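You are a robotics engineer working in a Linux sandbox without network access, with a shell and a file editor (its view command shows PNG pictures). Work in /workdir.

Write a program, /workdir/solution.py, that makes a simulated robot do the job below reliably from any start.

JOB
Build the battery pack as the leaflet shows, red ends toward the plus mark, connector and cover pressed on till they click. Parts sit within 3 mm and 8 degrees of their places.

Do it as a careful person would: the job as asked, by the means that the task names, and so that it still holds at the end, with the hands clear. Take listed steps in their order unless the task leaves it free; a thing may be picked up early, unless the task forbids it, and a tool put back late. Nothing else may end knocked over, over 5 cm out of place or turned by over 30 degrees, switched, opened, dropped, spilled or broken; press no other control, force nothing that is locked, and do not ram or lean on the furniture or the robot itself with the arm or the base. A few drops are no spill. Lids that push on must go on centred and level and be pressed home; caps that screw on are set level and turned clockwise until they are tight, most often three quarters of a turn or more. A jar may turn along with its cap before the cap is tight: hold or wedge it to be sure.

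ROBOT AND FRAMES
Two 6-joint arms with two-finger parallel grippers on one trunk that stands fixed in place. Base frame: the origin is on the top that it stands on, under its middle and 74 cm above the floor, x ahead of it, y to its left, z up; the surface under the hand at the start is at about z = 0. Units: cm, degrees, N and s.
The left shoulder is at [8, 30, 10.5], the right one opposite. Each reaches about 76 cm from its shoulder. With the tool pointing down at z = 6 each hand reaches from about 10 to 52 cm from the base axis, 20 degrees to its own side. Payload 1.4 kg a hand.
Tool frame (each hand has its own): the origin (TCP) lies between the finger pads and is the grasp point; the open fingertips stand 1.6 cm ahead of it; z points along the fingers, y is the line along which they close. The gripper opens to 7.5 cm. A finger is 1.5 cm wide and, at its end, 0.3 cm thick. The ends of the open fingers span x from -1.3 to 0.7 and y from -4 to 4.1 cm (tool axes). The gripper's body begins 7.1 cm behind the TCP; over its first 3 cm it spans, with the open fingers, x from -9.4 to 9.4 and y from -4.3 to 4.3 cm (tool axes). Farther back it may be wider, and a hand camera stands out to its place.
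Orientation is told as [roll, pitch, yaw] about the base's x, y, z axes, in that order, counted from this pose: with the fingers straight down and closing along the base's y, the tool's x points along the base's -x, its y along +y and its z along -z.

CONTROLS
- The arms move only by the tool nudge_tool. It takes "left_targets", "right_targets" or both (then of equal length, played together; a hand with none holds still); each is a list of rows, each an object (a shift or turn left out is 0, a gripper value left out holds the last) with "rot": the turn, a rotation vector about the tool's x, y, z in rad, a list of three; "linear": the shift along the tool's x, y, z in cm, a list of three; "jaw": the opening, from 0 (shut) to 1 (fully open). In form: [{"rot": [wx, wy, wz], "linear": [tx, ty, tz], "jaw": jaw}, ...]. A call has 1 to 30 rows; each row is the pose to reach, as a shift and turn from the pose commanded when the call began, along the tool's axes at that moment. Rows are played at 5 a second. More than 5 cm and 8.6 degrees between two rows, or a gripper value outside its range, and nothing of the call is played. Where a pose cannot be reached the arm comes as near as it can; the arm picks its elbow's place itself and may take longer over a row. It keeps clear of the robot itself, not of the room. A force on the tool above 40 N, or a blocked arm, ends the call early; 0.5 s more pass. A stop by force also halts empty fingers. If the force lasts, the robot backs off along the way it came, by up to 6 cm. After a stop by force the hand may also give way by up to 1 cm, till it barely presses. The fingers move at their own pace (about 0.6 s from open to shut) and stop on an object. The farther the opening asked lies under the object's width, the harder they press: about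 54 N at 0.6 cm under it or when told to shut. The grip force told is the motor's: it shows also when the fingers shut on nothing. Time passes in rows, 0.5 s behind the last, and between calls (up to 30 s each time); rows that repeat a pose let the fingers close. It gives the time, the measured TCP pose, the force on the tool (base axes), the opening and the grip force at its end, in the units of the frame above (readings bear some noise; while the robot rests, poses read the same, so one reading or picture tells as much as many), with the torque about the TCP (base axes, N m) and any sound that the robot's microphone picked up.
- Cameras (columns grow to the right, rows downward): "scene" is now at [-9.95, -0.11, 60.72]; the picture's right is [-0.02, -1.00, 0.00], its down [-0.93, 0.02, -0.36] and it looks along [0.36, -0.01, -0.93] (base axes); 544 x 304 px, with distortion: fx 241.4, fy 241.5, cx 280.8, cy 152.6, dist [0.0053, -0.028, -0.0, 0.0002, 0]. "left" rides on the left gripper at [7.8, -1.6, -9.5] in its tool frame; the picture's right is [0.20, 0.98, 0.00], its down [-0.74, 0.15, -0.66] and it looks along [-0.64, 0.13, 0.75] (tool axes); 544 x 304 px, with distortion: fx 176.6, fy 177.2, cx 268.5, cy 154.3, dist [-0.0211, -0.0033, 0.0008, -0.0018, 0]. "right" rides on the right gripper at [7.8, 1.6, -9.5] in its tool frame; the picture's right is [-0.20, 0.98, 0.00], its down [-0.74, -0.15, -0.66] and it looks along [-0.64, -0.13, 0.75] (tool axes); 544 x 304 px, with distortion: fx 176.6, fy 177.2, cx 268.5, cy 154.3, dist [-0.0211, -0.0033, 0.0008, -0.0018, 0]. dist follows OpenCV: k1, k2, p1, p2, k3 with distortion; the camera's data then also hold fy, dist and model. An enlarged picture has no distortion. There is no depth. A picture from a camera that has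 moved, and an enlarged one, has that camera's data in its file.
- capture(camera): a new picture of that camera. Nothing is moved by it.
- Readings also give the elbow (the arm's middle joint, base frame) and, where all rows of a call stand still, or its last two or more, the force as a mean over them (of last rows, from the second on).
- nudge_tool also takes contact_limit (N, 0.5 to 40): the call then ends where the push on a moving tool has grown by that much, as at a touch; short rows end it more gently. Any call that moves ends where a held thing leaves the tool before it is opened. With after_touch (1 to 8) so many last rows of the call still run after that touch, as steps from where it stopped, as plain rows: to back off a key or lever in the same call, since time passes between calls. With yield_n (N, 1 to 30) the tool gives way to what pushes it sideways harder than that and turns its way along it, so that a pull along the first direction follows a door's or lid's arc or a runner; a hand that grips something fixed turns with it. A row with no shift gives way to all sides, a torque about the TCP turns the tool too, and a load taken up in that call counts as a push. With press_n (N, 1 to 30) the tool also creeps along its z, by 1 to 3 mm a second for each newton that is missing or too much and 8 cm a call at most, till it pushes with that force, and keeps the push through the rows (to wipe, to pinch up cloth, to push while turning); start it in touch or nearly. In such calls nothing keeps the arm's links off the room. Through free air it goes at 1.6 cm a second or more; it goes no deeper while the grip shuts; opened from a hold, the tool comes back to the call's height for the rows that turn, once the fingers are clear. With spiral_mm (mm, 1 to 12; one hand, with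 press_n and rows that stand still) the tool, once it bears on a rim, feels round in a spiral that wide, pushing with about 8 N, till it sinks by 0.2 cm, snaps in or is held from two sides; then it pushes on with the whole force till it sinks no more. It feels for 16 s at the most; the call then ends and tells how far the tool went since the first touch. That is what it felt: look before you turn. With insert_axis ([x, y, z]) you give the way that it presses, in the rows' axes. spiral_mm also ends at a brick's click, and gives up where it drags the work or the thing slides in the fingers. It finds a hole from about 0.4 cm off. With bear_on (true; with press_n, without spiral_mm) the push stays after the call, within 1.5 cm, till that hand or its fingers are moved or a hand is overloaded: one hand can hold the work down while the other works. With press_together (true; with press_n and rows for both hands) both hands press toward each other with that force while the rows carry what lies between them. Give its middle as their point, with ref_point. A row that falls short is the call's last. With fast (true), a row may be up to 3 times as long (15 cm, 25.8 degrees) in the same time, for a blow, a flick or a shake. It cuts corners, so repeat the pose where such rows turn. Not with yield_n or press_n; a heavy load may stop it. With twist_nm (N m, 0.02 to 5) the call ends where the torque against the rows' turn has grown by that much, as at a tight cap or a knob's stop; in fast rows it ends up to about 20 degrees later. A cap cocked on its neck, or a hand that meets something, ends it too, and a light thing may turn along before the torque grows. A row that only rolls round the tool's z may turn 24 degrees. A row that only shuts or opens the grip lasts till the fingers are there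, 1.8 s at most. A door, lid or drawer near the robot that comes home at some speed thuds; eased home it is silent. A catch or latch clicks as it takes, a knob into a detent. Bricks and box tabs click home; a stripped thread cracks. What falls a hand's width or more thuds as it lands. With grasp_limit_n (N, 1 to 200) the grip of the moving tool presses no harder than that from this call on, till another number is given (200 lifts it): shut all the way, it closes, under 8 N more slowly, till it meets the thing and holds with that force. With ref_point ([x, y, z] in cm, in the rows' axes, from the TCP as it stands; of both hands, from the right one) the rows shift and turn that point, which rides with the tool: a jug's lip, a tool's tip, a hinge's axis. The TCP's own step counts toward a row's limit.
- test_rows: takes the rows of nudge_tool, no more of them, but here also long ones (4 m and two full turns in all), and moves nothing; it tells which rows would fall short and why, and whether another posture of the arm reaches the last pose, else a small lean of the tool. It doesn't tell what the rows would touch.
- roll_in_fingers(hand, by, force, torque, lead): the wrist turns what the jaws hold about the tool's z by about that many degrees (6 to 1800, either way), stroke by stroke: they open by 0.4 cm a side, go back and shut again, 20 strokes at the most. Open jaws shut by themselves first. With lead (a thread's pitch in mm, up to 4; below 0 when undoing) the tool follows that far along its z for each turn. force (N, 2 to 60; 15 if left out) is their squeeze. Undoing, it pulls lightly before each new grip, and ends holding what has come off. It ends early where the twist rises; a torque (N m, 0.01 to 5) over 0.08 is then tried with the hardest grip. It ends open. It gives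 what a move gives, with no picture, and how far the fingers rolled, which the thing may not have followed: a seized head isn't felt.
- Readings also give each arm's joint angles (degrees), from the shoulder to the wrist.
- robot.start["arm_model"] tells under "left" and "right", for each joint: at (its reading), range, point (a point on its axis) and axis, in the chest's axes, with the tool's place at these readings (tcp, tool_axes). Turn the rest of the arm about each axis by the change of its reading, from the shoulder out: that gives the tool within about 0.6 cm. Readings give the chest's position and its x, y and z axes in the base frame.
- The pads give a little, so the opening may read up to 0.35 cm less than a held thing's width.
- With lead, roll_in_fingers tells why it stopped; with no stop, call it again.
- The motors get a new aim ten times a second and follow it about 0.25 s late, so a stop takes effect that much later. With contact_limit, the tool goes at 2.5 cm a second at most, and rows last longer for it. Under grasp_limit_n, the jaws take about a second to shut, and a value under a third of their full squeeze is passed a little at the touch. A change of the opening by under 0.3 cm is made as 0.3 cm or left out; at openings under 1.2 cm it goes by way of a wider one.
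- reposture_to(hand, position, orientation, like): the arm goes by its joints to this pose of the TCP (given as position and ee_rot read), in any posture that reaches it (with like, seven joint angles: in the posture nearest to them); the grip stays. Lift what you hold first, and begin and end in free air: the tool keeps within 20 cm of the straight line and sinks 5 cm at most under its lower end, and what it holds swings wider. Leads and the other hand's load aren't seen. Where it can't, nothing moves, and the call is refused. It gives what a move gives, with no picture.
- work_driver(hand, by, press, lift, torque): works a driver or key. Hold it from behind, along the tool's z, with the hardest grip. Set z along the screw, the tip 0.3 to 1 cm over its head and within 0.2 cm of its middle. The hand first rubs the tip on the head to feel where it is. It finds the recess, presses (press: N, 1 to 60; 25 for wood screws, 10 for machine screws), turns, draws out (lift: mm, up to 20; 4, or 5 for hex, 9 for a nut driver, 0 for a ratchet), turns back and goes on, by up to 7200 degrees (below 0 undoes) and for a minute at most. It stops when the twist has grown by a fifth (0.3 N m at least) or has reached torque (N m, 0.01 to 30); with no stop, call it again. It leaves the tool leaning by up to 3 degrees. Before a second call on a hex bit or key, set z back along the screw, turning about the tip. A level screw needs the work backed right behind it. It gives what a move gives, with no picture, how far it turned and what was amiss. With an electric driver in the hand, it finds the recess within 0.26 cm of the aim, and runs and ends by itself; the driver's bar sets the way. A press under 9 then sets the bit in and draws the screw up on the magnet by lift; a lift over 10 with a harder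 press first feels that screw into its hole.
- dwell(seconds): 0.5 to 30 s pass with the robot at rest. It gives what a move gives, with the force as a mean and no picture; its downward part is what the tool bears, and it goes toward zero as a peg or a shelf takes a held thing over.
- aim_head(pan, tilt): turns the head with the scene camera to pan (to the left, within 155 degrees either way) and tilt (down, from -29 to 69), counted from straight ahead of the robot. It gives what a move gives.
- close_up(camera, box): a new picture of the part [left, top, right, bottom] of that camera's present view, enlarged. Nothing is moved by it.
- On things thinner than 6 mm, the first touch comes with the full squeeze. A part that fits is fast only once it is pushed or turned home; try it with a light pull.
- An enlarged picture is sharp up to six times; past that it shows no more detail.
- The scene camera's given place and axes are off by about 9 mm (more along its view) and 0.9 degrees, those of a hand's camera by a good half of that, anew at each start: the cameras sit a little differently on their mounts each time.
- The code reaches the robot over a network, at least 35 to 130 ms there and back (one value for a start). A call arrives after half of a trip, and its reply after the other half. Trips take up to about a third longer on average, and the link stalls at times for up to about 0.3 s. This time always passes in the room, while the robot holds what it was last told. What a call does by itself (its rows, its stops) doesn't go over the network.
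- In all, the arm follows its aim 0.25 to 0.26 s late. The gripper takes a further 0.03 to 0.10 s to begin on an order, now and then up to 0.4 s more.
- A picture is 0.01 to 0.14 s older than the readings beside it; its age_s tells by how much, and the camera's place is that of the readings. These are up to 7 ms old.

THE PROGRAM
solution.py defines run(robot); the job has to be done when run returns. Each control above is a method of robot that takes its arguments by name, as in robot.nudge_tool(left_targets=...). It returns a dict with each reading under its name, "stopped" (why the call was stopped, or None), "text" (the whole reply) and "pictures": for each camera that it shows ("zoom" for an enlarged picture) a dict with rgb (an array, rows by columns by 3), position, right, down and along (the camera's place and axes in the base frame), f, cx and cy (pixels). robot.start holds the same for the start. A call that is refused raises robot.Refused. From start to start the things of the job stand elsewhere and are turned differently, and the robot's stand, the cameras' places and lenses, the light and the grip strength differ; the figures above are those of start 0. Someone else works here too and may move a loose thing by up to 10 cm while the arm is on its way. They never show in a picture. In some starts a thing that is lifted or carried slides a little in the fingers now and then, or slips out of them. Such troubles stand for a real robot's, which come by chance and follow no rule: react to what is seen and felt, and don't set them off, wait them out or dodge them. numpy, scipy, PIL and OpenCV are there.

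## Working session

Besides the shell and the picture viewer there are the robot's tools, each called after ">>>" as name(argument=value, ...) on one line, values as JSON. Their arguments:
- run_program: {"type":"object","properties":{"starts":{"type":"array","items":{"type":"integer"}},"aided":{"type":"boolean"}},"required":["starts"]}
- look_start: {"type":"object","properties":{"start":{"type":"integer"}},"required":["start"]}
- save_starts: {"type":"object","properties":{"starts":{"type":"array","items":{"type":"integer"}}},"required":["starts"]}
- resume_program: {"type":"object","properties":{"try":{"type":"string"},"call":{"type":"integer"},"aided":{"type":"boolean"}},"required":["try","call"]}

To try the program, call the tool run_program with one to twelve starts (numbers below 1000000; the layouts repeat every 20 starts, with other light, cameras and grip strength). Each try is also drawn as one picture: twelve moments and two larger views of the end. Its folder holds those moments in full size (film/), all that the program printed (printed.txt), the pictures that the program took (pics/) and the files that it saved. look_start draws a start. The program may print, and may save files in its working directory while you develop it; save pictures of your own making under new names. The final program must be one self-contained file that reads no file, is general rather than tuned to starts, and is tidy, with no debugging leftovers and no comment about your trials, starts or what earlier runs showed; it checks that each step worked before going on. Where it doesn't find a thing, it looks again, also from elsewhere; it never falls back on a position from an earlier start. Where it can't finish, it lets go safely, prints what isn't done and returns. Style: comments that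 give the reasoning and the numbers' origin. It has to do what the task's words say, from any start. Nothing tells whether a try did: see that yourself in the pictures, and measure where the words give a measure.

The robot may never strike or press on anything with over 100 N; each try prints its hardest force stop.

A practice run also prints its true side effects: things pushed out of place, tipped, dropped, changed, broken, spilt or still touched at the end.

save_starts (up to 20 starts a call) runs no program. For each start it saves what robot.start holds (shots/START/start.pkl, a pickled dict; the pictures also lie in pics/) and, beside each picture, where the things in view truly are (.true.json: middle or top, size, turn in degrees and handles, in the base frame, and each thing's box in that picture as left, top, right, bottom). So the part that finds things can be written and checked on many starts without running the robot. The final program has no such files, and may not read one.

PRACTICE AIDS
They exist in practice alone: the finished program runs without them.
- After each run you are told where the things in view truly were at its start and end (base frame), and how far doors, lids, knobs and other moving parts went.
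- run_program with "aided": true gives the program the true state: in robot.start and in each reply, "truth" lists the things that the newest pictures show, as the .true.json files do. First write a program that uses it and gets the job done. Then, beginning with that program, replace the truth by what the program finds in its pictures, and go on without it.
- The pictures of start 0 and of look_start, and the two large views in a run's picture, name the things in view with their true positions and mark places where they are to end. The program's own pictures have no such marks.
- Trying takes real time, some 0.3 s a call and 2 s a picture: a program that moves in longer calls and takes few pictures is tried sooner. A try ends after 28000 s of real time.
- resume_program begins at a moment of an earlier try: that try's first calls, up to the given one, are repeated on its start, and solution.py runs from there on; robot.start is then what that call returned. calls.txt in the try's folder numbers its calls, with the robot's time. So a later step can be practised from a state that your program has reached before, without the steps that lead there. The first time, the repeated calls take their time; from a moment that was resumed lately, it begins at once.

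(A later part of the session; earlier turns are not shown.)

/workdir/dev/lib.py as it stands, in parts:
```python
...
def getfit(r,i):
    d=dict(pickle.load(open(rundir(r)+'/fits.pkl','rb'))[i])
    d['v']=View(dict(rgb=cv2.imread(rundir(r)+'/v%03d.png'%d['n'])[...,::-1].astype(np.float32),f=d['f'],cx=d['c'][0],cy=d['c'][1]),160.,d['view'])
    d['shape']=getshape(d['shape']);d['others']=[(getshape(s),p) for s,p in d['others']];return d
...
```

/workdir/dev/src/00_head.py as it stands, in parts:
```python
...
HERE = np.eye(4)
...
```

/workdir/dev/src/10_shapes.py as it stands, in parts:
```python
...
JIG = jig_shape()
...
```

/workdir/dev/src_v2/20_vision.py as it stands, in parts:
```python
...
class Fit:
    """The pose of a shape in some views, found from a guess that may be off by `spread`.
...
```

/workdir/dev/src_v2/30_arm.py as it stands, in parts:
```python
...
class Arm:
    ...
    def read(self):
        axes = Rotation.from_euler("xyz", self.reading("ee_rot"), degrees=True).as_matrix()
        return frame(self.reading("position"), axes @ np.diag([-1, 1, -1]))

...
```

```bash
cd /workdir; cat dev/src/10_shapes.py; cat dev/hooks.py
```

```text
# ------------------------------------------------------------------------------ shapes

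# Colours of upward faces as the cameras show them, with the table counted as 1, 1, 1.
TABLE, WHITE, STEEL = (1, 1, 1), (1.15, 1.2, 1.3), (1, 1, 1.05)
BLACK, DARK, PINK = (.33, .34, .38), (.2, .2, .22), (1.08, .84, 1.01)
JIG_BLUE, BLUE, RED = (.2, .6, 1), (.35, .5, 1.04), (1.02, .32, .31)
TEAL, GREEN, YELLOW, OCHRE = (.32, .85, .85), (.33, .58, .44), (1.15, .88, .25), (.6, .45, .13)


class Solid:
    """A convex piece of one colour, its edges rounded by radius.

    A print lies flat on another piece and hides nothing; a plain piece shows its outline only.
    """

    def __init__(self, corners, colour, radius=0., is_print=False, plain=False):
        corners = np.array(corners, float)
        self.corners, self.colour = corners, np.array(colour, float)
        self.radius, self.is_print, self.plain = radius, is_print, plain or is_print
        hull = ConvexHull(corners)
        _, first, face = np.unique(np.round(hull.equations, 4) + 0., axis=0,
                                   return_index=True, return_inverse=True)
        self.planes, face = hull.equations[first], face.ravel()
        self.triangles, self.normals = corners[hull.simplices], hull.equations[:, :3]
        self.edges = []         # both ends and the normals of both faces
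        for i, (triangle, neighbours) in enumerate(zip(hull.simplices, hull.neighbors)):
            for k, j in enumerate(neighbours):
                if face[i] < face[j]:
                    self.edges.append([*corners[np.delete(triangle, k)],
                                       self.planes[face[i], :3], self.planes[face[j], :3]])


def box(x, y, z, colour, **options):
    return Solid(list(itertools.product(x, y, z)), colour, **options)


def centred(size, colour, **options):
    return box(*[(-s / 2, s / 2) for s in size], colour, **options)


def prism(axis, span, middle, radius, colour, sides=24, **options):
    """A cylinder along one axis; middle holds its other two coordinates."""
    ring = [(middle[0] + radius * np.cos(a), middle[1] + radius * np.sin(a))
            for a in np.linspace(0, 2 * np.pi, sides, endpoint=False)]
    return Solid([np.insert(p, axis, s) for p in ring for s in span], colour, **options)


def rod(a, b, radius):
    """A rough cylinder between two points."""
    along = unit(np.subtract(b, a))
    across = unit(np.cross(along, (.6, .7, .4)))
    ring = radius * Rotation.from_rotvec(np.arange(8)[:, None] * np.pi / 4 * along).apply(across)
    return Solid(np.vstack([a + ring, b + ring]), BLACK)


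class Shape:
    """A rigid thing made of solids."""

    def __init__(self, solids):
        self.solids, self.bulk = solids, [s for s in solids if not s.is_print]
        corners = np.vstack([s.corners for s in self.bulk])
        self.low, self.high = corners.min(0), corners.max(0)
        self.size = self.high - self.low
        self.box = np.array(list(itertools.product(*zip(self.low, self.high))))
        most = max(len(s.planes) for s in self.bulk)
        self.planes = np.array([np.resize(s.planes, (most, 4)) for s in self.bulk], np.float32)
        self.colours = np.array([s.colour for s in self.bulk])
        ordered = self.bulk + [s for s in solids if s.is_print]
        self.edges = np.array([e for s in ordered for e in s.edges])
        self.owner = np.array([i for i, s in enumerate(ordered) for _ in s.edges])
        self.edge_colour = np.array([s.colour for s in ordered])[self.owner]
        self.edge_radius = np.array([s.radius for s in ordered])[self.owner]
        self.edge_plain = np.array([s.plain for s in ordered])[self.owner]

    def skin(self):
        """Points spread evenly over the outside: places, normals, colours, area of each."""
        triangles = np.vstack([s.triangles for s in self.solids])
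        normals = np.vstack([s.normals for s in self.solids])
        colours = np.array([s.colour for s in self.solids for _ in s.triangles])
        sides = triangles[:, 1:] - triangles[:, :1]
        areas = np.cumsum(norm(np.cross(sides[:, 0], sides[:, 1]), axis=1)) / 2
        count = 900
        face = np.searchsorted(areas, (np.arange(count) + .5) / count * areas[-1])
        share = np.arange(count)[:, None] * (.7549, .5698) % 1         # an even sequence
        share = np.where(share.sum(1, keepdims=True) > 1, 1 - share, share)
        points = triangles[face, 0] + np.einsum("nk,nki->ni", share, sides[face])
        lifted = np.c_[points + .002 * normals[face], np.ones(count)]
        bare = np.all([(lifted @ s.planes.T).max(1) > 0 for s in self.solids], 0)
        return points[bare], normals[face][bare], colours[face][bare], areas[-1] / count

    def clearance(self, pose, points, far=3.):
        """How far points lie outside the shape; from `far` on, outside its box."""
        local = carry(inv(pose), points)
        room = np.maximum(self.low - local, local - self.high).max(-1)
        near = room < far
        inside = local[near].astype(np.float32)
        room[near] = np.min([(inside @ s[:, :3].T + s[:, 3]).max(1) for s in self.planes], 0)
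        return room

    def cast(self, pose, eye, rays, skip=None):
        """Distance, colour and normal where rays meet the shape; skip names a solid for each ray."""
        depth, (colour, normal) = np.full(len(rays), np.inf), np.zeros((2, len(rays), 3))
        eye, rays = carry(inv(pose), eye), rays @ pose[:3, :3] + 1e-9
        ends = (np.array([self.low, self.high])[:, None] - eye) / rays
        near = np.flatnonzero(np.maximum(ends.min(0).max(1), 0) <= ends.max(0).min(1))
        if not len(near):
            return depth, colour, normal
        solids, faces, _ = self.planes.shape
        flat = self.planes.transpose(1, 0, 2).reshape(-1, 4)
        slope = (flat[:, :3] @ rays[near].T.astype(np.float32)).reshape(faces, solids, -1)
        slope[slope == 0] = 1e-9
        meet = -(flat @ np.append(eye, 1).astype(np.float32)).reshape(faces, solids, 1) / slope
        entries = np.where(slope < 0, meet, -np.inf)
        enter, leave = entries.max(0), np.where(slope > 0, meet, np.inf).min(0)
        enter[(enter > leave) | (enter < 0)] = np.inf
        index = np.arange(len(near))
        if skip is not None:
            own = skip[near] < solids
            enter[skip[near][own], index[own]] = np.inf
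        solid = enter.argmin(0)
        normal[near] = self.planes[solid, entries[:, solid, index].argmax(0), :3] @ pose[:3, :3].T
        depth[near], colour[near] = enter[solid, index], self.colours[solid]
        return depth, colour, normal


def lit(colour, normal, rays=None, ground=None):
    """The light comes from above: upright faces show about half as bright. Seen at a
    grazing angle a face mirrors the shaded ground behind it (Schlick's rule)."""
    colour = colour * (.5 + .5 * np.clip(normal[:, 2:], -.3, 1))
    if ground is None:
        return colour
    mirrored = (1 - np.abs(np.sum(normal * rays, 1, keepdims=True))) ** 5
    return colour + mirrored * (.8 * ground - colour)


# The jig and the case, measured from enlarged pictures taken all round them.
JIG_TOP, FLOOR, RIM = 1.02, 1.2, 2.1
RIB_X, CHANNEL_PITCH, PLATE_PITCH = -.372, 2.2, 7.1
BOARD_X, SOCKET_Y, SOCKET_RIM = 2.4, -12.35, 1.7


def rib(x, y, top=RIM, lead=(1, 1, 1, 1)):
    """A wall of the case, with a lead-in of 0.09 x 0.14 on its -x, +x, -y, +y sides."""
    x, y, cut = sorted(x), sorted(y), .09 * np.array(lead)
    crest = (x[0] + cut[0], x[1] - cut[1]), (y[0] + cut[2], y[1] - cut[3]), (top,)
    return Solid([*itertools.product(x, y, (FLOOR, top - .14)), *itertools.product(*crest)], BLACK)


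def jig_shape():
    ink = (JIG_TOP, JIG_TOP + .003)
    solids = [box((-5.08, 4.35), (-14.49, 14.49), (0, JIG_TOP), JIG_BLUE, radius=.25, plain=True),
              box((-4.77, -3.37), (-11.453, -9.853), ink, RED, is_print=True),
              box((-3.946, -3.546), (10.257, 11.091), ink, WHITE, is_print=True),
              box((-2.95, 2.95), (-13.25, 11.2), (JIG_TOP, FLOOR), BLACK),
              box((1.975, 2.105), (-10.9, 10.9), (FLOOR, 1.88), BLACK)]
    solids += [prism(2, ink, (x, y), .304, STEEL, sides=16, is_print=True)
               for x in (-4.518, 3.785) for y in (-13.92, 13.92)]
    for x in RIB_X + CHANNEL_PITCH * np.arange(-1, 2):
        for y in PLATE_PITCH * np.arange(-1, 2):
            solids.append(rib((x - .154, x + .154), (y - 3.312, y + 3.312)))
    for s in (-1, 1):
        inward = (s > 0, s < 0)
        solids += [rib((2.7 * s, 2.95 * s), (-11.2, 11.2), lead=inward + (0, 0)),
                   rib((-2.7, 2.7), (10.9 * s, 11.2 * s), lead=(0, 0) + inward),
                   rib((2.105, 2.7), (6.06 * s, 6.675 * s), lead=(0, 0) + inward)]
        for t in (-1, 1):
            solids += [rib((1.2 * s, 1.8 * s), SOCKET_Y + t * np.array([.636, .848]),
                           SOCKET_RIM, (0, 0, t > 0, t < 0)),
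                       rib((1.835 * s, 2.047 * s), SOCKET_Y + t * np.array([.3, .6]),
                           SOCKET_RIM, inward + (0, 0))]
    return Shape(solids)


# Every part has its origin in its middle, x along its length and z up as it is built in;
# the fingers close along its y. The red end of a cell and of the cover is at +x.

def board_shape():
    chips = [box((x - w / 2, x + w / 2), (-.225, .225), (-h / 2, h / 2), DARK, radius=.02)
             for x, w, h in ((0, 1.2, 1), (2.4, .7, .6), (-2.4, .7, .6), (4.5, .9, .5), (-4.5, .9, .5))]
    return Shape([centred((12, .2, 1.8), GREEN, radius=.03), *chips])


def plate_shape(colour):
    return Shape([centred((4.5, .34, 1.8), colour, radius=.04),
                  centred((3.4, .39, .7), STEEL, plain=True)])


def cell_shape():
    return Shape([prism(0, (-3.2, 2.1), (0, 0), .91, TEAL),
                  prism(0, (2.1, 3.145), (0, 0), .91, RED),
                  prism(0, (3.145, 3.25), (0, 0), .38, STEEL, plain=True),
                  prism(0, (-3.22, -3.2), (0, 0), .65, STEEL, plain=True)])


def connector_shape():
    slots = [box((x - .046, x + .046), (-.44, .44), (.8, .805), OCHRE, is_print=True)
             for x in .45 * np.arange(-3, 4)]
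    return Shape([centred((3.6, 1.2, 1.6), YELLOW, radius=.1, plain=True), *slots])


def cover_shape():
    return Shape([centred((22.4, 5.89, 1.2), BLACK, radius=.04, plain=True),
                  box((-8, 4.03), (-2.005, 2.005), (.6, .605), WHITE, is_print=True),
                  box((8.02, 10.03), (-2.51, 2.51), (.6, .605), RED, is_print=True)])


JIG = jig_shape()
TABLE_TOP = Shape([box((-200, 200), (-200, 200), (-1, 0), TABLE)]), HERE


# The hand in its tool frame, measured from its own camera's pictures at several openings.
TIP, TIP_X = 1.6, (-.85, .25)


def finger_section(side, gap, height, inner, outer):
    """Corners of a finger at a height over its tip; the far edge leans back by 41 degrees."""
    return [(x, side * (gap / 2 + y + .03 * height), TIP - height)
            for x in (TIP_X[0] - .87 * height, TIP_X[1] + .01 * height) for y in (inner, outer)]


@functools.lru_cache(64)
def fingers_shape(gap):
    solids = []
    for side in (-1, 1):
        for start, end, radius in (((.08, 0, .15), (6.6, 0, .15), 0),               # pad
                                   ((0, .1, .31), (6.6, .1, 1.23), .07),            # blade
                                   ((2.76, .12, .7), (6.6, .12, 2.15), .07)):       # root
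            solids.append(Solid(finger_section(side, gap, *start) + finger_section(side, gap, *end),
                                BLACK, radius=radius, plain=True))
    return Shape(solids)


def hand_points(gap):
    """Points on the fingers' outside, and on the gripper's body, camera and wrist."""
    fingers = [np.linspace(*finger_section(side, gap, height, 0, thick)[1::2], 5)
               for side in (-1, 1) for height, thick in ((0, .31), (.6, .41), (1.2, .52), (2, .65),
                                                         (2.76, .78), (4.5, 1.4), (6.6, 2.15))]
    ring = turn(np.arange(0, 360, 30)[:, None] * Z)[:, :3, 0]
    body = [ring * radius + (-4.4, 0, z) for radius, z in ((5, -7.1), (5.5, -12), (7, -17), (5, -24))]
    body.append(list(itertools.product((-9.4, .6, 6.5, 9.4), (-3.5, 0, 3.5), (-7.6, -11))))
    return np.vstack(fingers), np.vstack(body)


# The head's mast and the arms' feet, in the base frame. The robot keeps itself off the
# feet's plates as if they were as high as the first joint.
ROBOT = Shape([prism(2, (0, 1.5), (0, 0), 5.7, BLACK, 12), rod((0, 0, 0), (-4, 0, 30), 3.6),
               *[rod((6, y, 0), (6, y, 14), 5.5) for y in (-30, 30)],
               *[box((2.3, 9.7), (y - 10.2, y + 10.2), (0, 6.4), BLACK) for y in (-30, 30)]])


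# ======== dev hooks
import pickle, sys, time, traceback
np.set_printoptions(precision=2, suppress=True, linewidth=200)
_LOG=open('notes.txt','w'); _FITS=[]; _N=[0]; _T0=time.time(); _CALLS=[]
def note(*a): print('[%d]'%_N[0],*a,file=_LOG,flush=True)
def _name(shape):
    for k in (BOARD,CELL,CONNECTOR,COVER,*PLATES.values()):
        if k.shape is shape: return k.name
    return 'jig' if shape is JIG else 'fingers'
def _tag(shape): return _name(shape) if _name(shape)!='fingers' else shape.solids
_call=Rig.call
def _c(self,name,**k):
    r=_call(self,name,**k); _N[0]+=1
    _CALLS.append((name,k,{**{a:b for a,b in r.items() if a!='pictures'},'est':[(a.load.kind.name,a.hand,a.grip) for a in getattr(self,'arms',[]) if a.load],'base':self.base[:3,3]}))
    if name not in('close_up','test_rows'):
        odd=[l for l in r['text'].split('\n') if not re.match(r'(clock|left_|right_|chest|head pan|(left|right) joints allow)',l)]
        if odd: note('   !',name,' | '.join(odd)[:420])
    return r
Rig.call=_c
_init=Fit.__init__; _VIEWS={}
def _i(self,shape,guess,views,others,spread,*a,**k):
    _init(self,shape,guess,views,others,spread,*a,**k)
    v=views[0]
    if not hasattr(v,'n'):
        v.n=_N[0]; cv2.imwrite('v%03d.png'%v.n,np.clip(v.image[...,::-1]*160,0,255).astype(np.uint8))
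    _FITS.append(dict(n=v.n,f=v.f,c=v.centre,view=v.pose.copy(),shape=_tag(shape),guess=guess,pose=self.pose,spread=spread,a=a,k=k,q=self.quality,
        others=[(_tag(s),p) for s,p in others],by=sys._getframe(1).f_code.co_name))
    if (self.spread[0]!=.05 or _FITS[-1]['by']!='anchor') and _FITS[-1]['by'] not in('<genexpr>','fit_loose','sight_load'): note('   fit%d %s %s q%.2f n%d'%(len(_FITS)-1,_FITS[-1]['by'],_name(shape),self.quality,self.count),self.step)
Fit.__init__=_i
def _wrap(cls,name,after=None):
    f=getattr(cls,name)
    def g(self,*a,**k):
        if not after: note(name,*[getattr(x,'side',None) or x.kind.name for x in a if isinstance(x,(Arm,Part))],'t=%d'%(time.time()-_T0))
        r=f(self,*a,**k)
        if after: after(self,r,*a)
        return r
    setattr(cls,name,g)
for _n in('meet_jig','pick','place','comb','set_down'): _wrap(Job,_n)
_wrap(Job,'survey',lambda s,r,*a:note('survey base',s.rig.base[:3,3],len(s.pads),len(s.leaflets),[(p.kind.name,*p.pose[:2,3].round(1).tolist()) for p in s.loose]))
_wrap(Job,'plan',lambda s,r,*a:note('plan',r[0].side,r[1].kind.name,r[1].pose[:3,3],'grasp',r[2][:3,3],r[2][:3,2],'seat' if r[3] else 'detour seat',r[4][:3,3]))
_wrap(Arm,'set_gap',lambda s,r,g,*a:note('   gap',round(g,2),'->',s.gap,s.reading('grasp_force')))
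_KINDS={k.name:k for k in (BOARD,CELL,CONNECTOR,COVER,*PLATES.values())}; _SEATS=[s for st in STEPS for s in st]; _STATES={}; _RESUME=None
_ARM=('met_jig','commanded','mount','stiffness','evidence','last_joints','last_rest')
_plan=Job.plan
def _p(self,*a,**k):
    if not any(a.load for a in self.rig.arms):
        import copy
        _STATES[_N[0]]=copy.deepcopy(dict(arms=[{k:getattr(a,k) for k in _ARM} for a in self.rig.arms],base=self.rig.base,readings={k:v for k,v in self.rig.readings.items() if k!='pictures'},
          loose=[(p.kind.name,p.pose) for p in self.loose],built=[(p.kind.name,p.pose) for p in self.built],open=[_SEATS.index(s) for s in self.open],
          pads=[(s.solids[0].corners,p) for s,p in self.pads],leaflets=[(s.solids[0].corners,p) for s,p in self.leaflets],busy=self.busy and self.busy.side,head_mount=self.head_mount,clearings=self.clearings))
    return _plan(self,*a,**k)
Job.plan=_p
_jinit=Job.__init__
def _ji(self,robot):
    if not _RESUME:
        _STATES['start']=robot.start;return _jinit(self,robot)
    S=pickle.load(open('/workdir/runs/%s/states.pkl'%_RESUME[0],'rb'));s=S[_RESUME[1]];_STATES['start']=S['start'];_N[0]=_RESUME[1];_CALLS.extend([('x',{},{})]*_N[0])
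    class R:
        start=S['start']
        def __getattr__(_,n): return getattr(robot,n)
    _jinit(self,R());r=self.rig;r.readings.update(s['readings']);r.base=s['base']
    for a,d in zip(r.arms,s['arms']): a.__dict__.update({'met_jig':True,**d})
    self.loose,self.built=([Part(_KINDS[n],p) for n,p in s[k]] for k in('loose','built'));self.open=[_SEATS[i] for i in s['open']]
    self.pads=[(Shape([Solid(c,PINK)]),p) for c,p in s['pads']];self.leaflets=[(Shape([Solid(c,WHITE)]),p) for c,p in s['leaflets']]
    self.head_mount=s['head_mount'];self.clearings=s.get('clearings');self.busy={a.side:a for a in r.arms}.get(s['busy'])
Job.__init__=_ji
_survey=Job.survey
def _sv(self):
    if _RESUME and not hasattr(self,'resumed'): self.resumed=True;return
    _survey(self)
Job.survey=_sv
_ALWAYS_FEEL=False
_ls=Job.looks_seated
def _l(self,arm,part,hand):
    r=_ls(self,arm,part,hand)
    return r and not (_ALWAYS_FEEL and not part.kind.has_catch)
Job.looks_seated=_l
_run=run
def run(robot):
    try: _run(robot)
    except Exception as e:
        note(traceback.format_exc()); print(repr(e))
    finally:
        note('end t=%d'%(time.time()-_T0)); pickle.dump(_CALLS,open('calls.pkl','wb')); pickle.dump(_STATES,open('states.pkl','wb')); pickle.dump([{**d,'shape':d['shape'] if isinstance(d['shape'],str) else [(s.corners,s.colour,s.radius) for s in d['shape']],'others':[(s if isinstance(s,str) else [(x.corners,x.colour,x.radius) for x in s],p) for s,p in d['others']]} for d in _FITS],open('fits.pkl','wb'))
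```

```bash
cd /workdir; sed -n 276,296p dev/src/40_job.py; cat dev/ed.py; ls runs | tail -16; grep -v "fit[0-9]\|gap\|identify" runs/038_start46/notes.txt | cut -c1-230 | head -60
```

```text
        arm.met_jig = True

    def sight_part(self, arm, part, view):
        """Finds a loose part's pose anew in a view of the hand's camera: by its colours, and
        by its edges alone, as a face in the arm's shadow loses its colour."""
        kind, before, others = part.kind, part.pose, [arm.fingers, *self.others(part)]
        search = Search(view, [TABLE_TOP, *self.pads])
        search.hide([arm.fingers])
        fits = [fit for _, fit in self.identify(search, kind, lambda p: kind.shape.clearance(before, p) < 2, others)]
        fit = max([*fits[:1], self.fit_loose(kind, before, view, others, 2.5)], key=lambda fit: fit.quality)
        note("   sighted", [round(f.quality, 2) for f in (*fits[:1], fit)], between(before, fit.pose))
        if fit.quality < .35:
            self.phantoms.append(part)
            raise Trouble(f"the {kind.name} isn't where it was")
        part.pose = max((fit.pose @ t for t in kind.turns), key=lambda p: p[:3, 0] @ before[:3, 0])
        if norm(between(before, part.pose) / (2.5, 2.5, 2.5, 15, 15, 15)) > 1:
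            raise Trouble(f"the {kind.name} has been moved")

    def sight_load(self, arm, view, spread):
        """Finds how the held part sits, within a spread about the fingertips. One view tells
        too little of its depth and pitch; those are kept as they were when it was taken."""
def edit(p,*pairs):
    p='/workdir/dev/src/'+p;s=open(p).read()
    for a,b in pairs:
        assert a in s,a
        s=s.replace(a,b,1)
    open(p,'w').write(s)
def block(p,start,end,new):
    p='/workdir/dev/src/'+p;s=open(p).read()
    i=s.index(start);j=s.index(end,i) if end else len(s);open(p,'w').write(s[:i]+new+s[j:])
037_start38
037_start39
038_start40
038_start41
038_start42
038_start43
038_start45
038_start46
038_start48
038_start52
038_start55
038_start56
038_start57
038_start59
039_start40
040_start40
[15] survey base [-38.72  -5.22   0.01] 3 2 [('cover', 9.5, 14.6), ('cell', -12.4, 4.0), ('cell', -12.5, 17.7), ('cell', -12.5, 22.4), ('cell', -12.4, 8.5), ('cell', -12.4, 13.1), ('cell', -12.4, -0.6), ('connector', -5.4, -28.0),
[15] meet_jig left t=31
[33]    touch 0.09
[35] meet_jig right t=69
[54]    touch 0.14
[56] comb t=100
[64] plan right board [  7.05 -29.83   0.9 ] grasp [2.92 0.   1.8 ] [-0.14  0.   -0.99] seat [2.4 0.  2.1]
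[64] pick right board t=116
[68]    sighted [np.float64(0.7), np.float64(0.7)] [  -2.42    3.12   -0.     -0.27    0.2  -169.67]
[68] TROUBLE the board has been moved
[82] survey base [-38.72  -5.22   0.01] 3 2 [('cover', 9.5, 14.6), ('cell', -12.4, 4.0), ('cell', -12.5, 22.4), ('cell', -12.5, 8.5), ('cell', -12.4, 13.1), ('cell', -12.5, 17.7), ('cell', -12.4, -0.6), ('connector', -5.5, -27.8),
[82] comb t=146
[107] plan right board [  3.52 -24.23   0.9 ] grasp [-5.02  0.    1.8 ] [ 0.14 -0.   -0.99] seat [2.4 0.  2.1]
[107] pick right board t=175
[110]    sighted [np.float64(0.61), np.float64(0.61)] [ 1.06 -2.33  0.   -0.42 -0.65  0.71]
[110] TROUBLE the board has been moved
[124] survey base [-38.72  -5.22   0.01] 3 2 [('cover', 9.5, 14.6), ('cell', -12.4, 4.0), ('cell', -12.5, 22.4), ('cell', -12.5, 8.5), ('cell', -12.5, 17.7), ('cell', -12.4, 13.1), ('cell', -12.4, -0.6), ('connector', -5.4, -28.0)
[124] comb t=201
[131] plan right board [  7.24 -29.47   0.9 ] grasp [0.73 0.   1.79] [-0.28  0.   -0.96] seat [2.4 0.  2.1]
[131] pick right board t=215
[135]    sighted [np.float64(0.76), np.float64(0.76)] [  -2.62    2.78   -0.     -0.33    0.23 -173.93]
[135] TROUBLE the board has been moved
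[149] survey base [-38.72  -5.22   0.01] 3 2 [('cover', 9.5, 14.6), ('cell', -12.4, 4.0), ('cell', -12.5, 22.4), ('cell', -12.5, 8.5), ('cell', -12.5, 17.7), ('cell', -12.4, 13.1), ('cell', -12.4, -0.6), ('connector', -5.4, -28.0)
[149] comb t=244
[156] plan right board [  8.92 -32.03   0.9 ] grasp [-2.92  0.    1.8 ] [ 0.14 -0.   -0.99] seat [2.4 0.  2.1]
[156] pick right board t=260
[160]    sighted [np.float64(0.67), np.float64(0.67)] [-4.27  5.33 -0.    0.08  0.08 19.3 ]
[160] TROUBLE the board has been moved
[174] survey base [-38.72  -5.22   0.01] 3 2 [('cover', 9.5, 14.6), ('cell', -12.4, 4.0), ('cell', -12.5, 22.4), ('cell', -12.4, 13.1), ('cell', -12.5, 8.5), ('cell', -12.5, 17.7), ('cell', -12.4, -0.6), ('connector', -5.4, -27.8)
[174] comb t=290
[181] plan right board [  8.39 -31.45   0.9 ] grasp [0.73 0.   1.79] [-0.28  0.   -0.96] seat [2.4 0.  2.1]
[181] pick right board t=303
[185]    sighted [np.float64(0.75), np.float64(0.75)] [  -3.78    4.8    -0.     -0.17    0.15 -162.6 ]
[185] TROUBLE the board has been moved
[199] survey base [-38.72  -5.22   0.01] 3 2 [('cover', 9.5, 14.6), ('cell', -12.4, 4.0), ('cell', -12.5, 22.4), ('cell', -12.5, 17.7), ('cell', -12.4, 13.1), ('cell', -12.5, 8.5), ('cell', -12.4, -0.6), ('connector', -5.4, -28.0)
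[199] comb t=333
[224] plan right board [  3.28 -24.08   0.9 ] grasp [-5.02  0.    1.8 ] [ 0.14 -0.   -0.99] seat [2.4 0.  2.1]
[224] pick right board t=361
[227]    sighted [np.float64(0.59), np.float64(0.59)] [ 1.25 -2.48  0.   -0.46 -0.7   0.86]
[227] TROUBLE the board has been moved
[241] survey base [-38.72  -5.22   0.01] 3 2 [('cover', 9.5, 14.6), ('cell', -12.4, 4.0), ('cell', -12.5, 22.4), ('cell', -12.5, 17.7), ('cell', -12.4, 13.1), ('cell', -12.5, 8.5), ('cell', -12.4, -0.6), ('connector', -5.1, -28.1)
[241] comb t=386
[248] plan right board [  9.38 -32.64   0.9 ] grasp [-2.92  0.    1.8 ] [ 0.14 -0.   -0.99] seat [2.4 0.  2.1]
[248] pick right board t=398
[252]    sighted [np.float64(0.72), np.float64(0.72)] [-4.74  5.99 -0.    0.07  0.08 16.96]
[252] TROUBLE the board has been moved
[266] survey base [-38.72  -5.22   0.01] 3 2 [('cover', 9.5, 14.6), ('cell', -12.4, 4.0), ('cell', -12.5, 22.4), ('cell', -12.4, 13.1), ('cell', -12.5, 8.5), ('cell', -12.5, 17.7), ('cell', -12.4, -0.6), ('connector', -5.7, -27.7)
[266] comb t=428
[273] plan right board [  8.69 -31.47   0.9 ] grasp [0.73 0.   1.79] [-0.28  0.   -0.96] seat [2.4 0.  2.1]
[273] pick right board t=443
[277]    sighted [np.float64(0.76), np.float64(0.76)] [-4.06  4.77  0.   -0.02 -0.03 16.7 ]
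[277] TROUBLE the board has been moved
[291] survey base [-38.72  -5.22   0.01] 3 2 [('cover', 9.5, 14.6), ('cell', -12.4, 4.0), ('cell', -12.5, 8.5), ('cell', -12.5, 22.4), ('cell', -12.4, 13.1), ('cell', -12.5, 17.7), ('cell', -12.4, -0.6), ('connector', -5.4, -28.0)
[291] comb t=478
[298] plan right board [  8.97 -31.96   0.9 ] grasp [-0.73  0.    1.79] [ 0.28 -0.   -0.96] seat [2.4 0.  2.1]
[298] pick right board t=494
[302]    sighted [np.float64(0.74), np.float64(0.74)] [  -4.32    5.3    -0.     -0.06    0.06 -163.47]
[302] TROUBLE the board has been moved
[316] survey base [-38.72  -5.22   0.01] 3 2 [('cover', 9.5, 14.6), ('cell', -12.4, 4.0), ('cell', -12.5, 22.4), ('cell', -12.4, 13.1), ('cell', -12.5, 8.5), ('cell', -12.5, 17.7), ('cell', -12.4, -0.6), ('connector', -5.4, -28.0)
[316] comb t=519
```

```bash
cd /workdir; grep -n "plan\|sound\|TROUBLE\|sighted" runs/038_start52/notes.txt | cut -c1-200 | head -60; echo; for r in runs/038_start*; do echo $r $(grep -c "pick .* cell" $r/notes.txt) $(awk '/pick .* cell/{c=1} /place/{c=0} c&&/sound/{printf "%s ",$3}' $r/notes.txt); done
```

```text
34:[57] plan right board [  0.2  -23.61   0.9 ] grasp [-0.3   0.    1.78] [ 0.  0. -1.] seat [2.4 0.  2.1]
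37:[59]    sighted [np.float64(0.59), np.float64(0.6)] [-0.25 -0.09 -0.   -0.31  0.56 -0.32]
38:[64]    sound -0.23
54:[92] plan right blue plate [-12.36 -16.89   1.4 ] grasp [-0.07  0.    1.88] [-0.14  0.   -0.99] seat [-0.36 10.65  2.1 ]
57:[94]    sighted [np.float64(0.81), np.float64(0.81)] [-0.33 -0.1  -0.   -0.01  0.28 -0.01]
58:[98]    sound -0.14
74:[129] plan right white plate [-12.7   -6.47   1.4 ] grasp [0.3  0.   1.78] [ 0.  0. -1.] seat [-0.36  3.55  2.1 ]
77:[132]    sighted [np.float64(0.64), np.float64(0.64)] [ 0.13 -0.05  0.    0.   -0.04  0.69]
78:[136]    sound -0.05
94:[160] plan right white plate [-12.67 -22.08   1.4 ] grasp [0.07 0.   1.88] [ 0.14  0.   -0.99] seat [-0.36 -3.55  2.1 ]
97:[162]    sighted [np.float64(0.65), np.float64(0.67)] [-0.28 -0.08 -0.    0.03 -0.24 -1.09]
98:[167]    sound -0.17
114:[202] plan right red plate [-12.35 -11.69   1.4 ] grasp [-0.3   0.    1.78] [ 0.  0. -1.] seat [ -0.36 -10.65   2.1 ]
117:[204]    sighted [np.float64(0.83), np.float64(0.83)] [  -0.06    0.08   -0.     -0.16   -0.01 -179.96]
118:[208]    sound -0.09
134:[231] plan right cell [-12.44   8.71   1.41] grasp [0.3  0.   1.29] [ 0.  0. -1.] seat [0.73 0.   2.1 ]
137:[233]    sighted [np.float64(0.64), np.float64(0.65)] [-0.15  0.4  -0.   -0.    0.08  0.01]
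138:[238]    sound 0.53
154:[265] plan right cell [-12.35   4.11   1.41] grasp [0.3  0.   1.29] [ 0.  0. -1.] seat [-1.47  0.    2.1 ]
157:[267]    sighted [np.float64(0.67), np.float64(0.67)] [-0.01  0.34 -0.   -0.   -0.03 -0.13]
158:[272]    sound 0.38
174:[293] plan right cell [-12.37  -0.52   1.41] grasp [0.3  0.   1.29] [ 0.  0. -1.] seat [-1.47 -7.1   2.1 ]
177:[295]    sighted [np.float64(0.64), np.float64(0.64)] [ 0.01  0.24  0.   -0.   -0.43  0.67]
178:[300]    sound 0.15
194:[326] plan right cell [-12.5   13.17   1.41] grasp [0.52 0.   1.31] [-0.14  0.   -0.99] seat [0.73 7.1  2.1 ]
197:[328]    sighted [np.float64(0.67), np.float64(0.67)] [ 0.31  0.38  0.    0.   -0.71 -0.18]
198:[336]    sound 0.41
214:[364] plan left cell [-12.51  22.35   1.41] grasp [-0.3   0.    1.29] [ 0.  0. -1.] seat [-1.47  7.1   2.1 ]
217:[367]    sighted [np.float64(0.66), np.float64(0.66)] [ 0.06  0.13 -0.   -0.    0.7  -0.56]
218:[371]    sound -0.17
234:[400] plan right cell [-12.47  17.76   1.41] grasp [0.95 0.   1.25] [-0.42  0.   -0.91] seat [ 0.73 -7.1   2.1 ]
237:[404]    sighted [np.float64(0.59), np.float64(0.59)] [ 0.55  0.46  0.    0.01 -1.95 -0.52]
319:[530] TROUBLE the cell doesn't go into its seat
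326:[554] plan left cell [-2.   19.14  0.91] grasp [-0.52  0.    1.31] [ 0.14 -0.   -0.99] seat [ 0.73 -7.1   2.1 ]
329:[556]    sighted [np.float64(0.71), np.float64(0.74)] [ 0.12  0.11 -0.    0.69 -0.71  0.11]
330:[561]    sound -0.14
346:[585] plan left connector [-25.05   2.04   0.8 ] grasp [ 0.43 -0.    1.8 ] [-0.14  0.   -0.99] seat [  0.   -12.35   2.  ]
349:[587]    sighted [np.float64(0.85), np.float64(0.85)] [ -0.12   0.07   0.    -0.17   0.25 179.8 ]
350:[592]    sound 0.25
376:[625] plan left cover [10.71  9.01  0.6 ] grasp [-0.52  0.    1.37] [ 0.14 -0.   -0.99] seat [0.  0.  2.7]
379:[628]    sighted [np.float64(1.0), np.float64(1.0)] [-0.06  0.14 -0.12  0.35 -0.    0.37]

runs/038_start40 7 0.1 0.26 0.15 0.22 0.18 0.13 -0.11
runs/038_start41 6 0.17 0.07 0.1 0.12 0.25 0.19
runs/038_start42 6 -0.05 0.0 0.08 0.13 0.06 0.06
runs/038_start43 6 0.05 -0.15 -0.01 0.12 0.41 -0.01
runs/038_start45 6 0.34 -0.16 0.02 0.18 0.03 -0.03
runs/038_start46 0
runs/038_start48 6 0.19 0.05 0.15 0.05 0.14 0.33
runs/038_start52 7 0.53 0.38 0.15 0.41 -0.17 -0.14
runs/038_start55 6 0.09 -0.08 -0.18 0.06 0.53 0.62
runs/038_start56 6 0.13 -0.22 0.04 -0.05 0.21 0.4
runs/038_start57 6 0.1 -0.15 0.01 0.1 0.33 -0.02
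runs/038_start59 6 0.22 0.27 0.38 0.35 -0.0 0.38
```

```bash
cd /workdir; grep -n "cover" runs/038_start59/notes.txt | cut -c1-100 | head -5; awk '/plan .* cover/{c=1} c' runs/038_start59/notes.txt | grep -v "identify\|survey" | cut -c1-210 | head -70; cat dev/hist.py
```

```text
2:[15]    identify cover [(0.81, 10.1, 22.9), (0.09, 17.1, 17.8)]
9:[15] survey base [-33.68   5.22   0.01] 3 2 [('cover', 10.1, 22.9), ('cell', -12.5, 17.7), ('cell'
283:[484] plan left cover [10.08 22.94  0.97] grasp [-0.52  0.    1.37] [ 0.14 -0.   -0.99] seat [0.
284:[484] pick left cover t=573
285:[488]    identify cover [(0.56, 10.2, 22.9)]
[484] plan left cover [10.08 22.94  0.97] grasp [-0.52  0.    1.37] [ 0.14 -0.   -0.99] seat [0.  0.  2.7]
[484] pick left cover t=573
[488]    sighted [np.float64(0.89), np.float64(0.89)] [ 0.15 -0.06 -0.48  0.11  0.02 -0.55]
[494]    gap 0 -> 5.82 55.5
[495]    load q0.72 [-0.02  0.02 -0.   -0.01  0.01  0.25]
[496] place left cover t=587
[498]    fit253 anchor jig q1.00 n47 [-0.06 -0.    0.01  0.    0.08  0.    0.  ]
[498]    load q0.95 [-0.08 -0.03 -0.02 -0.02 -0.07  0.09]
[498]    miss [0.2  0.09 1.13]
[500]    fit256 anchor jig q1.00 n47 [ 0.05 -0.   -0.01 -0.01 -0.05 -0.03 -0.  ]
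[500]    load q0.96 [ 0.   -0.01 -0.01 -0.01 -0.05 -0.03]
[500]    miss [0.18 0.08 0.19]
[506] left [ 0.02  0.12  0.47 -0.12 -0.22  0.06] 0 0
[507]    gap 6.69 -> 6.71 0.0
[511]    fit259 anchor jig q0.96 n225 [-0.29 -0.08  0.08 -0.28 -1.64 -0.14  0.01]
[511]    fit261 looks_seated cover q0.90 n367 [-0.24  0.04  0.52 -0.03  0.99 -0.13 -0.1 ]
[511] seated cover [ 0.04  0.24  0.52  0.99  0.03 -0.13] 0.9
[515]    gap 0 -> 5.82 56.1
[515] TROUBLE the cover doesn't sit in its seat
[516] set_down left t=611
[522]    gap 7.2 -> 7.22 0.0
[536] plan left cover [10.43 22.9   0.98] grasp [-0.52  0.    1.37] [ 0.14 -0.   -0.99] seat [0.  0.  2.7]
[536] pick left cover t=636
[539]    sighted [np.float64(1.0), np.float64(1.0)] [ 0.07  0.   -0.49 -0.01  0.02 -0.25]
[548]    gap 0 -> 5.82 55.8
[549]    load q0.71 [-0.02  0.02 -0.   -0.01  0.02  0.18]
[550] place left cover t=651
[552]    fit267 anchor jig q0.98 n46 [ 0.08 -0.   -0.01  0.01 -0.1   0.08 -0.  ]
[552]    load q0.68 [ 0.   -0.   -0.   -0.    0.01 -0.  ]
[552]    miss [0.35 0.07 1.23]
[555]    fit270 anchor jig q1.00 n46 [ 0.07  0.   -0.02  0.01 -0.08  0.06 -0.  ]
[555]    load q0.68 [ 0.   -0.   -0.   -0.    0.01 -0.  ]
[555]    miss [0.12 0.02 0.05]
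[565] left [-0.12  0.04  0.41 -0.19  0.04  0.36] 0 0
[566]    gap 6.69 -> 6.72 0.0
[570]    fit273 anchor jig q0.96 n156 [0.16 0.22 0.04 0.03 1.4  0.08 0.  ]
[570]    fit275 looks_seated cover q0.70 n302 [ 0.35 -0.03 -0.37  0.01 -1.51 -0.23  0.1 ]
[570] seated cover [-0.03 -0.35 -0.37 -1.51 -0.01 -0.23] 0.7
[574]    press [ 0.05 -0.06  0.64  0.2   0.   -0.08] [0.2, -0.7, 0.9]
[575]    press [-0.07  0.06  0.23  0.1  -0.09 -0.07] [3.4, -4.2, 3.7]
[576]    press [-0.04  0.06  0.16  0.1  -0.09 -0.07] [2.0, -1.2, 6.1]
[577]    press [ 0.06  0.1   0.13  0.2  -0.39 -0.02] [3.0, -3.7, 8.9]
[578]    press [ 0.03  0.08  0.1  -0.29 -0.78 -0.07] [-0.9, 0.0, 9.8]
[579]    press [-0.02  0.03  0.05 -0.29 -0.78 -0.17] [2.3, -1.8, 14.4]
[580]    press [-0.03  0.07 -0.   -0.88 -1.26 -0.1 ] [-1.0, 2.5, 14.2]
[581]    ! nudge_tool heard: snap
[581]    press [-0.01  0.09 -0.06 -0.78 -1.26 -0.1 ] [-1.7, 2.1, 17.0]
[586] end t=687
"truth history of a part while held: hist.py run key a b"
import sys,pickle,glob,numpy as np
sys.path.insert(0,'/workdir/dev')
np.set_printoptions(precision=2,suppress=True,linewidth=200,floatmode='fixed',sign=' ')
CASE={0:(28.6,0),1:(38.6,0),2:(38.6,5),3:(38.6,0),4:(38.6,0),5:(38.6,5),6:(38.6,5),7:(38.6,-10),8:(38.6,-10),9:(38.6,0),10:(33.6,-5),11:(33.6,0),12:(33.6,0),13:(38.6,5),14:(33.6,-5),15:(38.6,0),16:(38.6,0),17:(38.6,0),18:(38.6,10),19:(33.6,-5)}
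d=sorted(glob.glob('/workdir/runs/%s*'%sys.argv[1]))[0]
C=pickle.load(open(d+'/calls.pkl','rb'));c=CASE[int(d.split('start')[1])%20];J=np.array([c[0]-.35,c[1],0])
last=None
for i in range(int(sys.argv[3]),int(sys.argv[4])+1):
    n,k,r=C[i-1]
    T=[t for t in r.get('truth',[]) if sys.argv[2] in t['name']]
    if not T: continue
    P=r['est'][0][1]@r['est'][0][2] if r.get('est') else None
    if P is not None: last=P[:3,3]
    t=min(T,key=lambda t:np.linalg.norm(t['centre']-J-last)) if last is not None else T[0]
    s='%d %s true %s turn %s tilt %s'%(i,n[:5],np.array(t['centre'])-J,t.get('turn'),t.get('tilt'))
    if P is not None: s+=' | est %s pitch %.1f roll %.1f err(part axes) %s'%(P[:3,3],np.degrees(np.arcsin(P[2,0])),np.degrees(np.arcsin(P[2,1])),(t['centre']-J-P[:3,3])@P[:3,:3])
    print(s)
```

```bash
cd /workdir; grep -n "anchor jig q0.[23]" runs/038_start*/notes.txt | cut -c1-160; awk '/plan .* blue/{c=1} /plan .* white/{c=0} c' runs/038_start56/notes.txt | grep -v "identify\|survey" | cut -c1-210 | head -30; sed -n 1,60p dev/lib.py
```

```text
runs/038_start52/notes.txt:230:[394]    fit226 anchor jig q0.39 n787 [-0.08 -0.04 -0.09  0.02 -0.64 -0.29 -0.  ]
runs/038_start56/notes.txt:61:[108]    fit82 anchor jig q0.26 n1002 [-0.66  0.34 -0.08  0.32 -0.08 -0.46  0.04]
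[94] plan right blue plate [-12.31 -16.95   1.4 ] grasp [-0.73  0.    1.79] [ 0.28 -0.   -0.96] seat [-0.36 10.65  2.1 ]
[94] pick right blue plate t=139
[96]    sighted [np.float64(0.7), np.float64(0.7)] [ 0.12  0.02 -0.   -0.01  0.01 -0.5 ]
[101]    sound 0.03
[104]    gap 0 -> 0.27 57.5
[105]    load q0.52 [-0.05  0.06 -0.   -0.   -0.    0.93]
[106] place right blue plate t=151
[108]    fit82 anchor jig q0.26 n1002 [-0.66  0.34 -0.08  0.32 -0.08 -0.46  0.04]
[108]    load q0.45 [-0.02  0.   -0.    0.   -0.   -0.01]
[108]    miss [1.32 0.37 1.68]
[111]    fit85 anchor jig q0.73 n818 [ 0.56 -0.16  0.35 -0.25  0.84  0.34 -0.  ]
[111]    load q0.49 [ 0.01  0.   -0.    0.   -0.   -0.01]
[111]    miss [0.62 0.16 0.51]
[114]    fit88 anchor jig q0.82 n858 [ 0.29 -0.03  0.02 -0.04  0.11 -0.19  0.  ]
[114]    load q0.50 [-0.    0.   -0.    0.   -0.   -0.01]
[114]    miss [0.19 0.11 0.21]
[124] left [ 0.16 -0.    0.    0.68 -0.21  0.24] 0 0
[125]    gap 1.19 -> 1.17 0.1
[128]    fit91 anchor jig q0.74 n833 [ 0.14 -0.26  0.06 -0.17  0.39 -0.16  0.  ]
[128]    fit93 looks_seated blue plate q0.53 n74 [-0.06 -0.    0.12 -0.    0.81 -0.02  0.01]
[128] seated blue plate [-0.06 -0.    0.12 -0.    0.81 -0.02] 0.53
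[135]    felt 0.09
import glob,os,sys,pickle,time,json
for _f in sorted(glob.glob('/workdir/dev/src/*.py')): exec(compile(open(_f).read(),_f,'exec'))
from PIL import Image
np.set_printoptions(precision=3,suppress=True,linewidth=170)
def load(run): return pickle.load(open(glob.glob(f'/workdir/runs/{run}*/log.pkl')[0],'rb'))
def bytag(log,tag,name='close_up'): return [list(e[2]['pictures'].values())[0] for e in log if e[0]==name and e[1]['tag']==tag]
def draw(view,items,others=(),s=2,g=.65,sp=2.5):
    im=np.clip(view.image/max(1.,np.percentile(view.image,99.5)),0,1)**g
    im=cv2.resize((im*255).astype(np.uint8),None,fx=s,fy=s,interpolation=cv2.INTER_CUBIC)
    cols=[(255,255,0),(255,0,255),(0,255,0),(255,0,0)]
    for i,(sh,po) in enumerate(items):
        pts=outline(sh,po,view,[o for o in list(others)+list(items) if o[1] is not po],sp)[0]
        for u in np.round((view.project(pts)+.5)*s-.5).astype(int):
            if 0<=u[0]<im.shape[1] and 0<=u[1]<im.shape[0]: im[u[1],u[0]]=cols[i%4]
    return im
def sheet(ims,cols,out='/tmp/o.png'):
    h=max(i.shape[0] for i in ims);w=max(i.shape[1] for i in ims);rows=(len(ims)+cols-1)//cols
    W=np.zeros((h*rows,w*cols,3),np.uint8)
    for k,i in enumerate(ims): W[k//cols*h:k//cols*h+i.shape[0],k%cols*w:k%cols*w+i.shape[1]]=i
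    Image.fromarray(W).save(out)
def tool(r,h='right'): return frame(r[h+'_position'],Rotation.from_euler('xyz',r[h+'_ee_rot'],degrees=True).as_matrix()@np.diag([-1,1,-1]))
def state_before(log,pic):
    "last readings before a picture"
    last={}
    for e in log:
        last={**last,**e[2]}
        if any(p is pic for p in e[2].get('pictures',{}).values()): return last
def face(view,pose,o,a,b,ra,rb,s=60,grid=1.):
    A,B=np.meshgrid(np.arange(ra[0],ra[1],1/s),np.arange(rb[1],rb[0],-1/s))
    uv=view.project(carry(pose,np.array(o)+A[...,None]*a+B[...,None]*b))
    im=(np.clip(view.sample(uv,.3)/1.3,0,1)**.7*255).astype(np.uint8).copy()
    for g in np.arange(np.ceil(ra[0]/grid)*grid,ra[1],grid):
        u=int(round((g-ra[0])*s));im[::5,min(u,im.shape[1]-1)]=(255,0,255);cv2.putText(im,'%g'%round(g,2),(u+2,12),0,.4,(255,0,0),1)
    for g in np.arange(np.ceil(rb[0]/grid)*grid,rb[1],grid):
        u=int(round((rb[1]-g)*s));im[min(u,im.shape[0]-1),::5]=(255,0,255);cv2.putText(im,'%g'%round(g,2),(2,u-2),0,.4,(255,0,0),1)
    return im
CASE={0:(28.6,0),1:(38.6,0),2:(38.6,5),3:(38.6,0),4:(38.6,0),5:(38.6,5),6:(38.6,5),7:(38.6,-10),8:(38.6,-10),9:(38.6,0),10:(33.6,-5),11:(33.6,0),12:(33.6,0),13:(38.6,5),14:(33.6,-5),15:(38.6,0),16:(38.6,0),17:(38.6,0),18:(38.6,10),19:(33.6,-5)}
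def survey(i):
    log=pickle.load(open('/workdir/runs/%s_start%d/log.pkl'%('011' if i<10 else '012',i),'rb'))
    whole=bytag(log,'full')[0];v=View(stitched(bytag(log,'tile'),whole),table_colour(whole),camera_pose(whole))
    return v,log
def show(im,g=.8,top=1.35): return (np.clip(im/top,0,1)**g*255).astype(np.uint8)
_S={}
def sv(i):
    if not _S: _S.update(pickle.load(open('/workdir/dev/surveys.pkl','rb')))
    im,f,c,P,tr=_S[i];return View(dict(rgb=im.astype(np.float32),f=f,cx=c[0],cy=c[1]),1.,P),list({(t['name'],round(t['centre'][1])):t for t in tr}.values())
def note(*a): print(*a)
def rundir(r): return '/workdir/runs/'+r if os.path.isdir('/workdir/runs/'+r) else sorted(glob.glob('/workdir/runs/%s*'%r))[-1]
def getshape(s):
    if isinstance(s,str): return JIG if s=='jig' else [k for k in (BOARD,CELL,CONNECTOR,COVER,*PLATES.values()) if k.name==s][0].shape
    return Shape([Solid(c,col,radius=r,plain=True) for c,col,r in s])
def getfit(r,i):
    d=dict(pickle.load(open(rundir(r)+'/fits.pkl','rb'))[i])
    d['v']=View(dict(rgb=cv2.imread(rundir(r)+'/v%03d.png'%d['n'])[...,::-1].astype(np.float32),f=d['f'],cx=d['c'][0],cy=d['c'][1]),160.,d['view'])
    d['shape']=getshape(d['shape']);d['others']=[(getshape(s),p) for s,p in d['others']];return d
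def overlay(r,i,size=(640,400),pad=25,whole=False):
    d=getfit(r,i);v=d['v'];u=v.project(carry(d['pose'],d['shape'].box))
    lo=np.clip(u.min(0)-pad,0,v.size-40);hi=np.clip(u.max(0)+pad,lo+40,v.size)
    if whole: lo,hi=np.zeros(2),v.size
    s=float(min(np.array(size)/(hi-lo)));s=min(s,4)
```

```bash
cd /workdir; cat runs/03[78]_start*/notes.txt | grep -o "anchor jig q[0-9.]*" | sed 's/.*q//' | sort -n | awk '{b=int($1*10); h[b]++} END{for(i=0;i<=10;i++) print i/10, h[i]}' | tr '\n' ';'; echo; cat > /tmp/a.py <<'E'
exec(open('/workdir/dev/lib.py').read())
import re
L=[]
for f in sorted(glob.glob('/workdir/runs/03[78]_start*/notes.txt')):
    for m in re.finditer(r'fit(\d+) anchor jig q(0\.[0-4]\d)',open(f).read()): L.append((f.split('/')[-2],int(m[1]),m[2]))
print(len(L))
for r,i,q in L[:14]:
    d=getfit(r,i);out=[]
    for sp,re_ in ((d['spread'],(16,6,3)),((.6,.6,.6,2,2,2),(32,12,6,3))):
        t=time.time();f=Fit(JIG,HERE,[d['v']],d['others'],sp,d['a'][0],re_);out.append('q%.2f %s %.1fs'%(f.quality,f.step[:6].round(2),time.time()-t))
    print(r,i,q,*out)
E
OMP_NUM_THREADS=1 python3 /tmp/a.py
```

```text
0 ;0.1 ;0.2 1;0.3 2;0.4 20;0.5 127;0.6 295;0.7 583;0.8 97;0.9 35;1 37;
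23
037_start20 259 0.42 q0.42 [ 0.02  0.01 -0.02 -0.05 -0.33  0.01] 0.1s q0.42 [ 0.01  0.01 -0.02 -0.05 -0.36  0.  ] 0.1s
037_start24 190 0.46 q0.45 [-0.06 -0.07 -0.05  0.04 -0.45 -0.17] 0.1s q0.46 [-0.05 -0.07 -0.05  0.04 -0.42 -0.16] 0.1s
037_start24 205 0.47 q0.46 [-0.06 -0.03  0.04 -0.05 -0.26 -0.2 ] 0.1s q0.47 [-0.06 -0.03  0.04 -0.04 -0.25 -0.2 ] 0.1s
037_start27 285 0.37 q0.37 [-0.04 -0.06  0.   -0.   -0.4  -0.13] 0.1s q0.39 [-0.03 -0.06  0.    0.   -0.33 -0.14] 0.1s
037_start29 341 0.47 q0.47 [-0.05  0.03  0.04 -0.03 -0.25  0.07] 0.1s q0.47 [-0.05  0.02  0.04 -0.03 -0.24  0.07] 0.1s
037_start34 245 0.48 q0.48 [-0.06  0.07 -0.02 -0.11 -0.34 -0.09] 0.1s q0.48 [-0.06  0.07 -0.02 -0.1  -0.36 -0.09] 0.1s
037_start38 257 0.46 q0.45 [ 0.04 -0.03  0.03  0.02 -0.08  0.12] 0.1s q0.45 [ 0.03 -0.03  0.03  0.03 -0.1   0.13] 0.1s
037_start39 332 0.46 q0.46 [-0.1   0.14  0.13 -0.05 -0.26  0.21] 0.1s q0.46 [-0.1   0.14  0.13 -0.05 -0.26  0.21] 0.1s
037_start39 363 0.46 q0.46 [-0.1  -0.04  0.05 -0.08 -0.17 -0.14] 0.1s q0.46 [-0.1  -0.04  0.05 -0.07 -0.17 -0.13] 0.1s
037_start39 389 0.48 q0.49 [ 0.02 -0.   -0.03  0.1   0.17 -0.09] 0.1s q0.49 [ 0.02 -0.   -0.03  0.1   0.17 -0.09] 0.1s
038_start40 259 0.42 q0.42 [ 0.01 -0.05 -0.02 -0.2  -0.23 -0.08] 0.1s q0.42 [ 0.02 -0.05 -0.02 -0.19 -0.25 -0.08] 0.1s
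038_start41 204 0.49 q0.48 [-0.03 -0.01 -0.05 -0.17 -0.42 -0.16] 0.1s q0.49 [-0.03 -0.01 -0.05 -0.17 -0.42 -0.16] 0.1s
038_start43 205 0.49 q0.49 [-0.02 -0.01  0.02  0.01 -0.14  0.03] 0.1s q0.49 [-0.02 -0.01  0.03  0.01 -0.13  0.03] 0.1s
038_start48 233 0.47 q0.47 [-0.14  0.04  0.23  0.28  0.33  0.34] 0.1s q0.46 [-0.14  0.03  0.23  0.36  0.36  0.36] 0.1s
```

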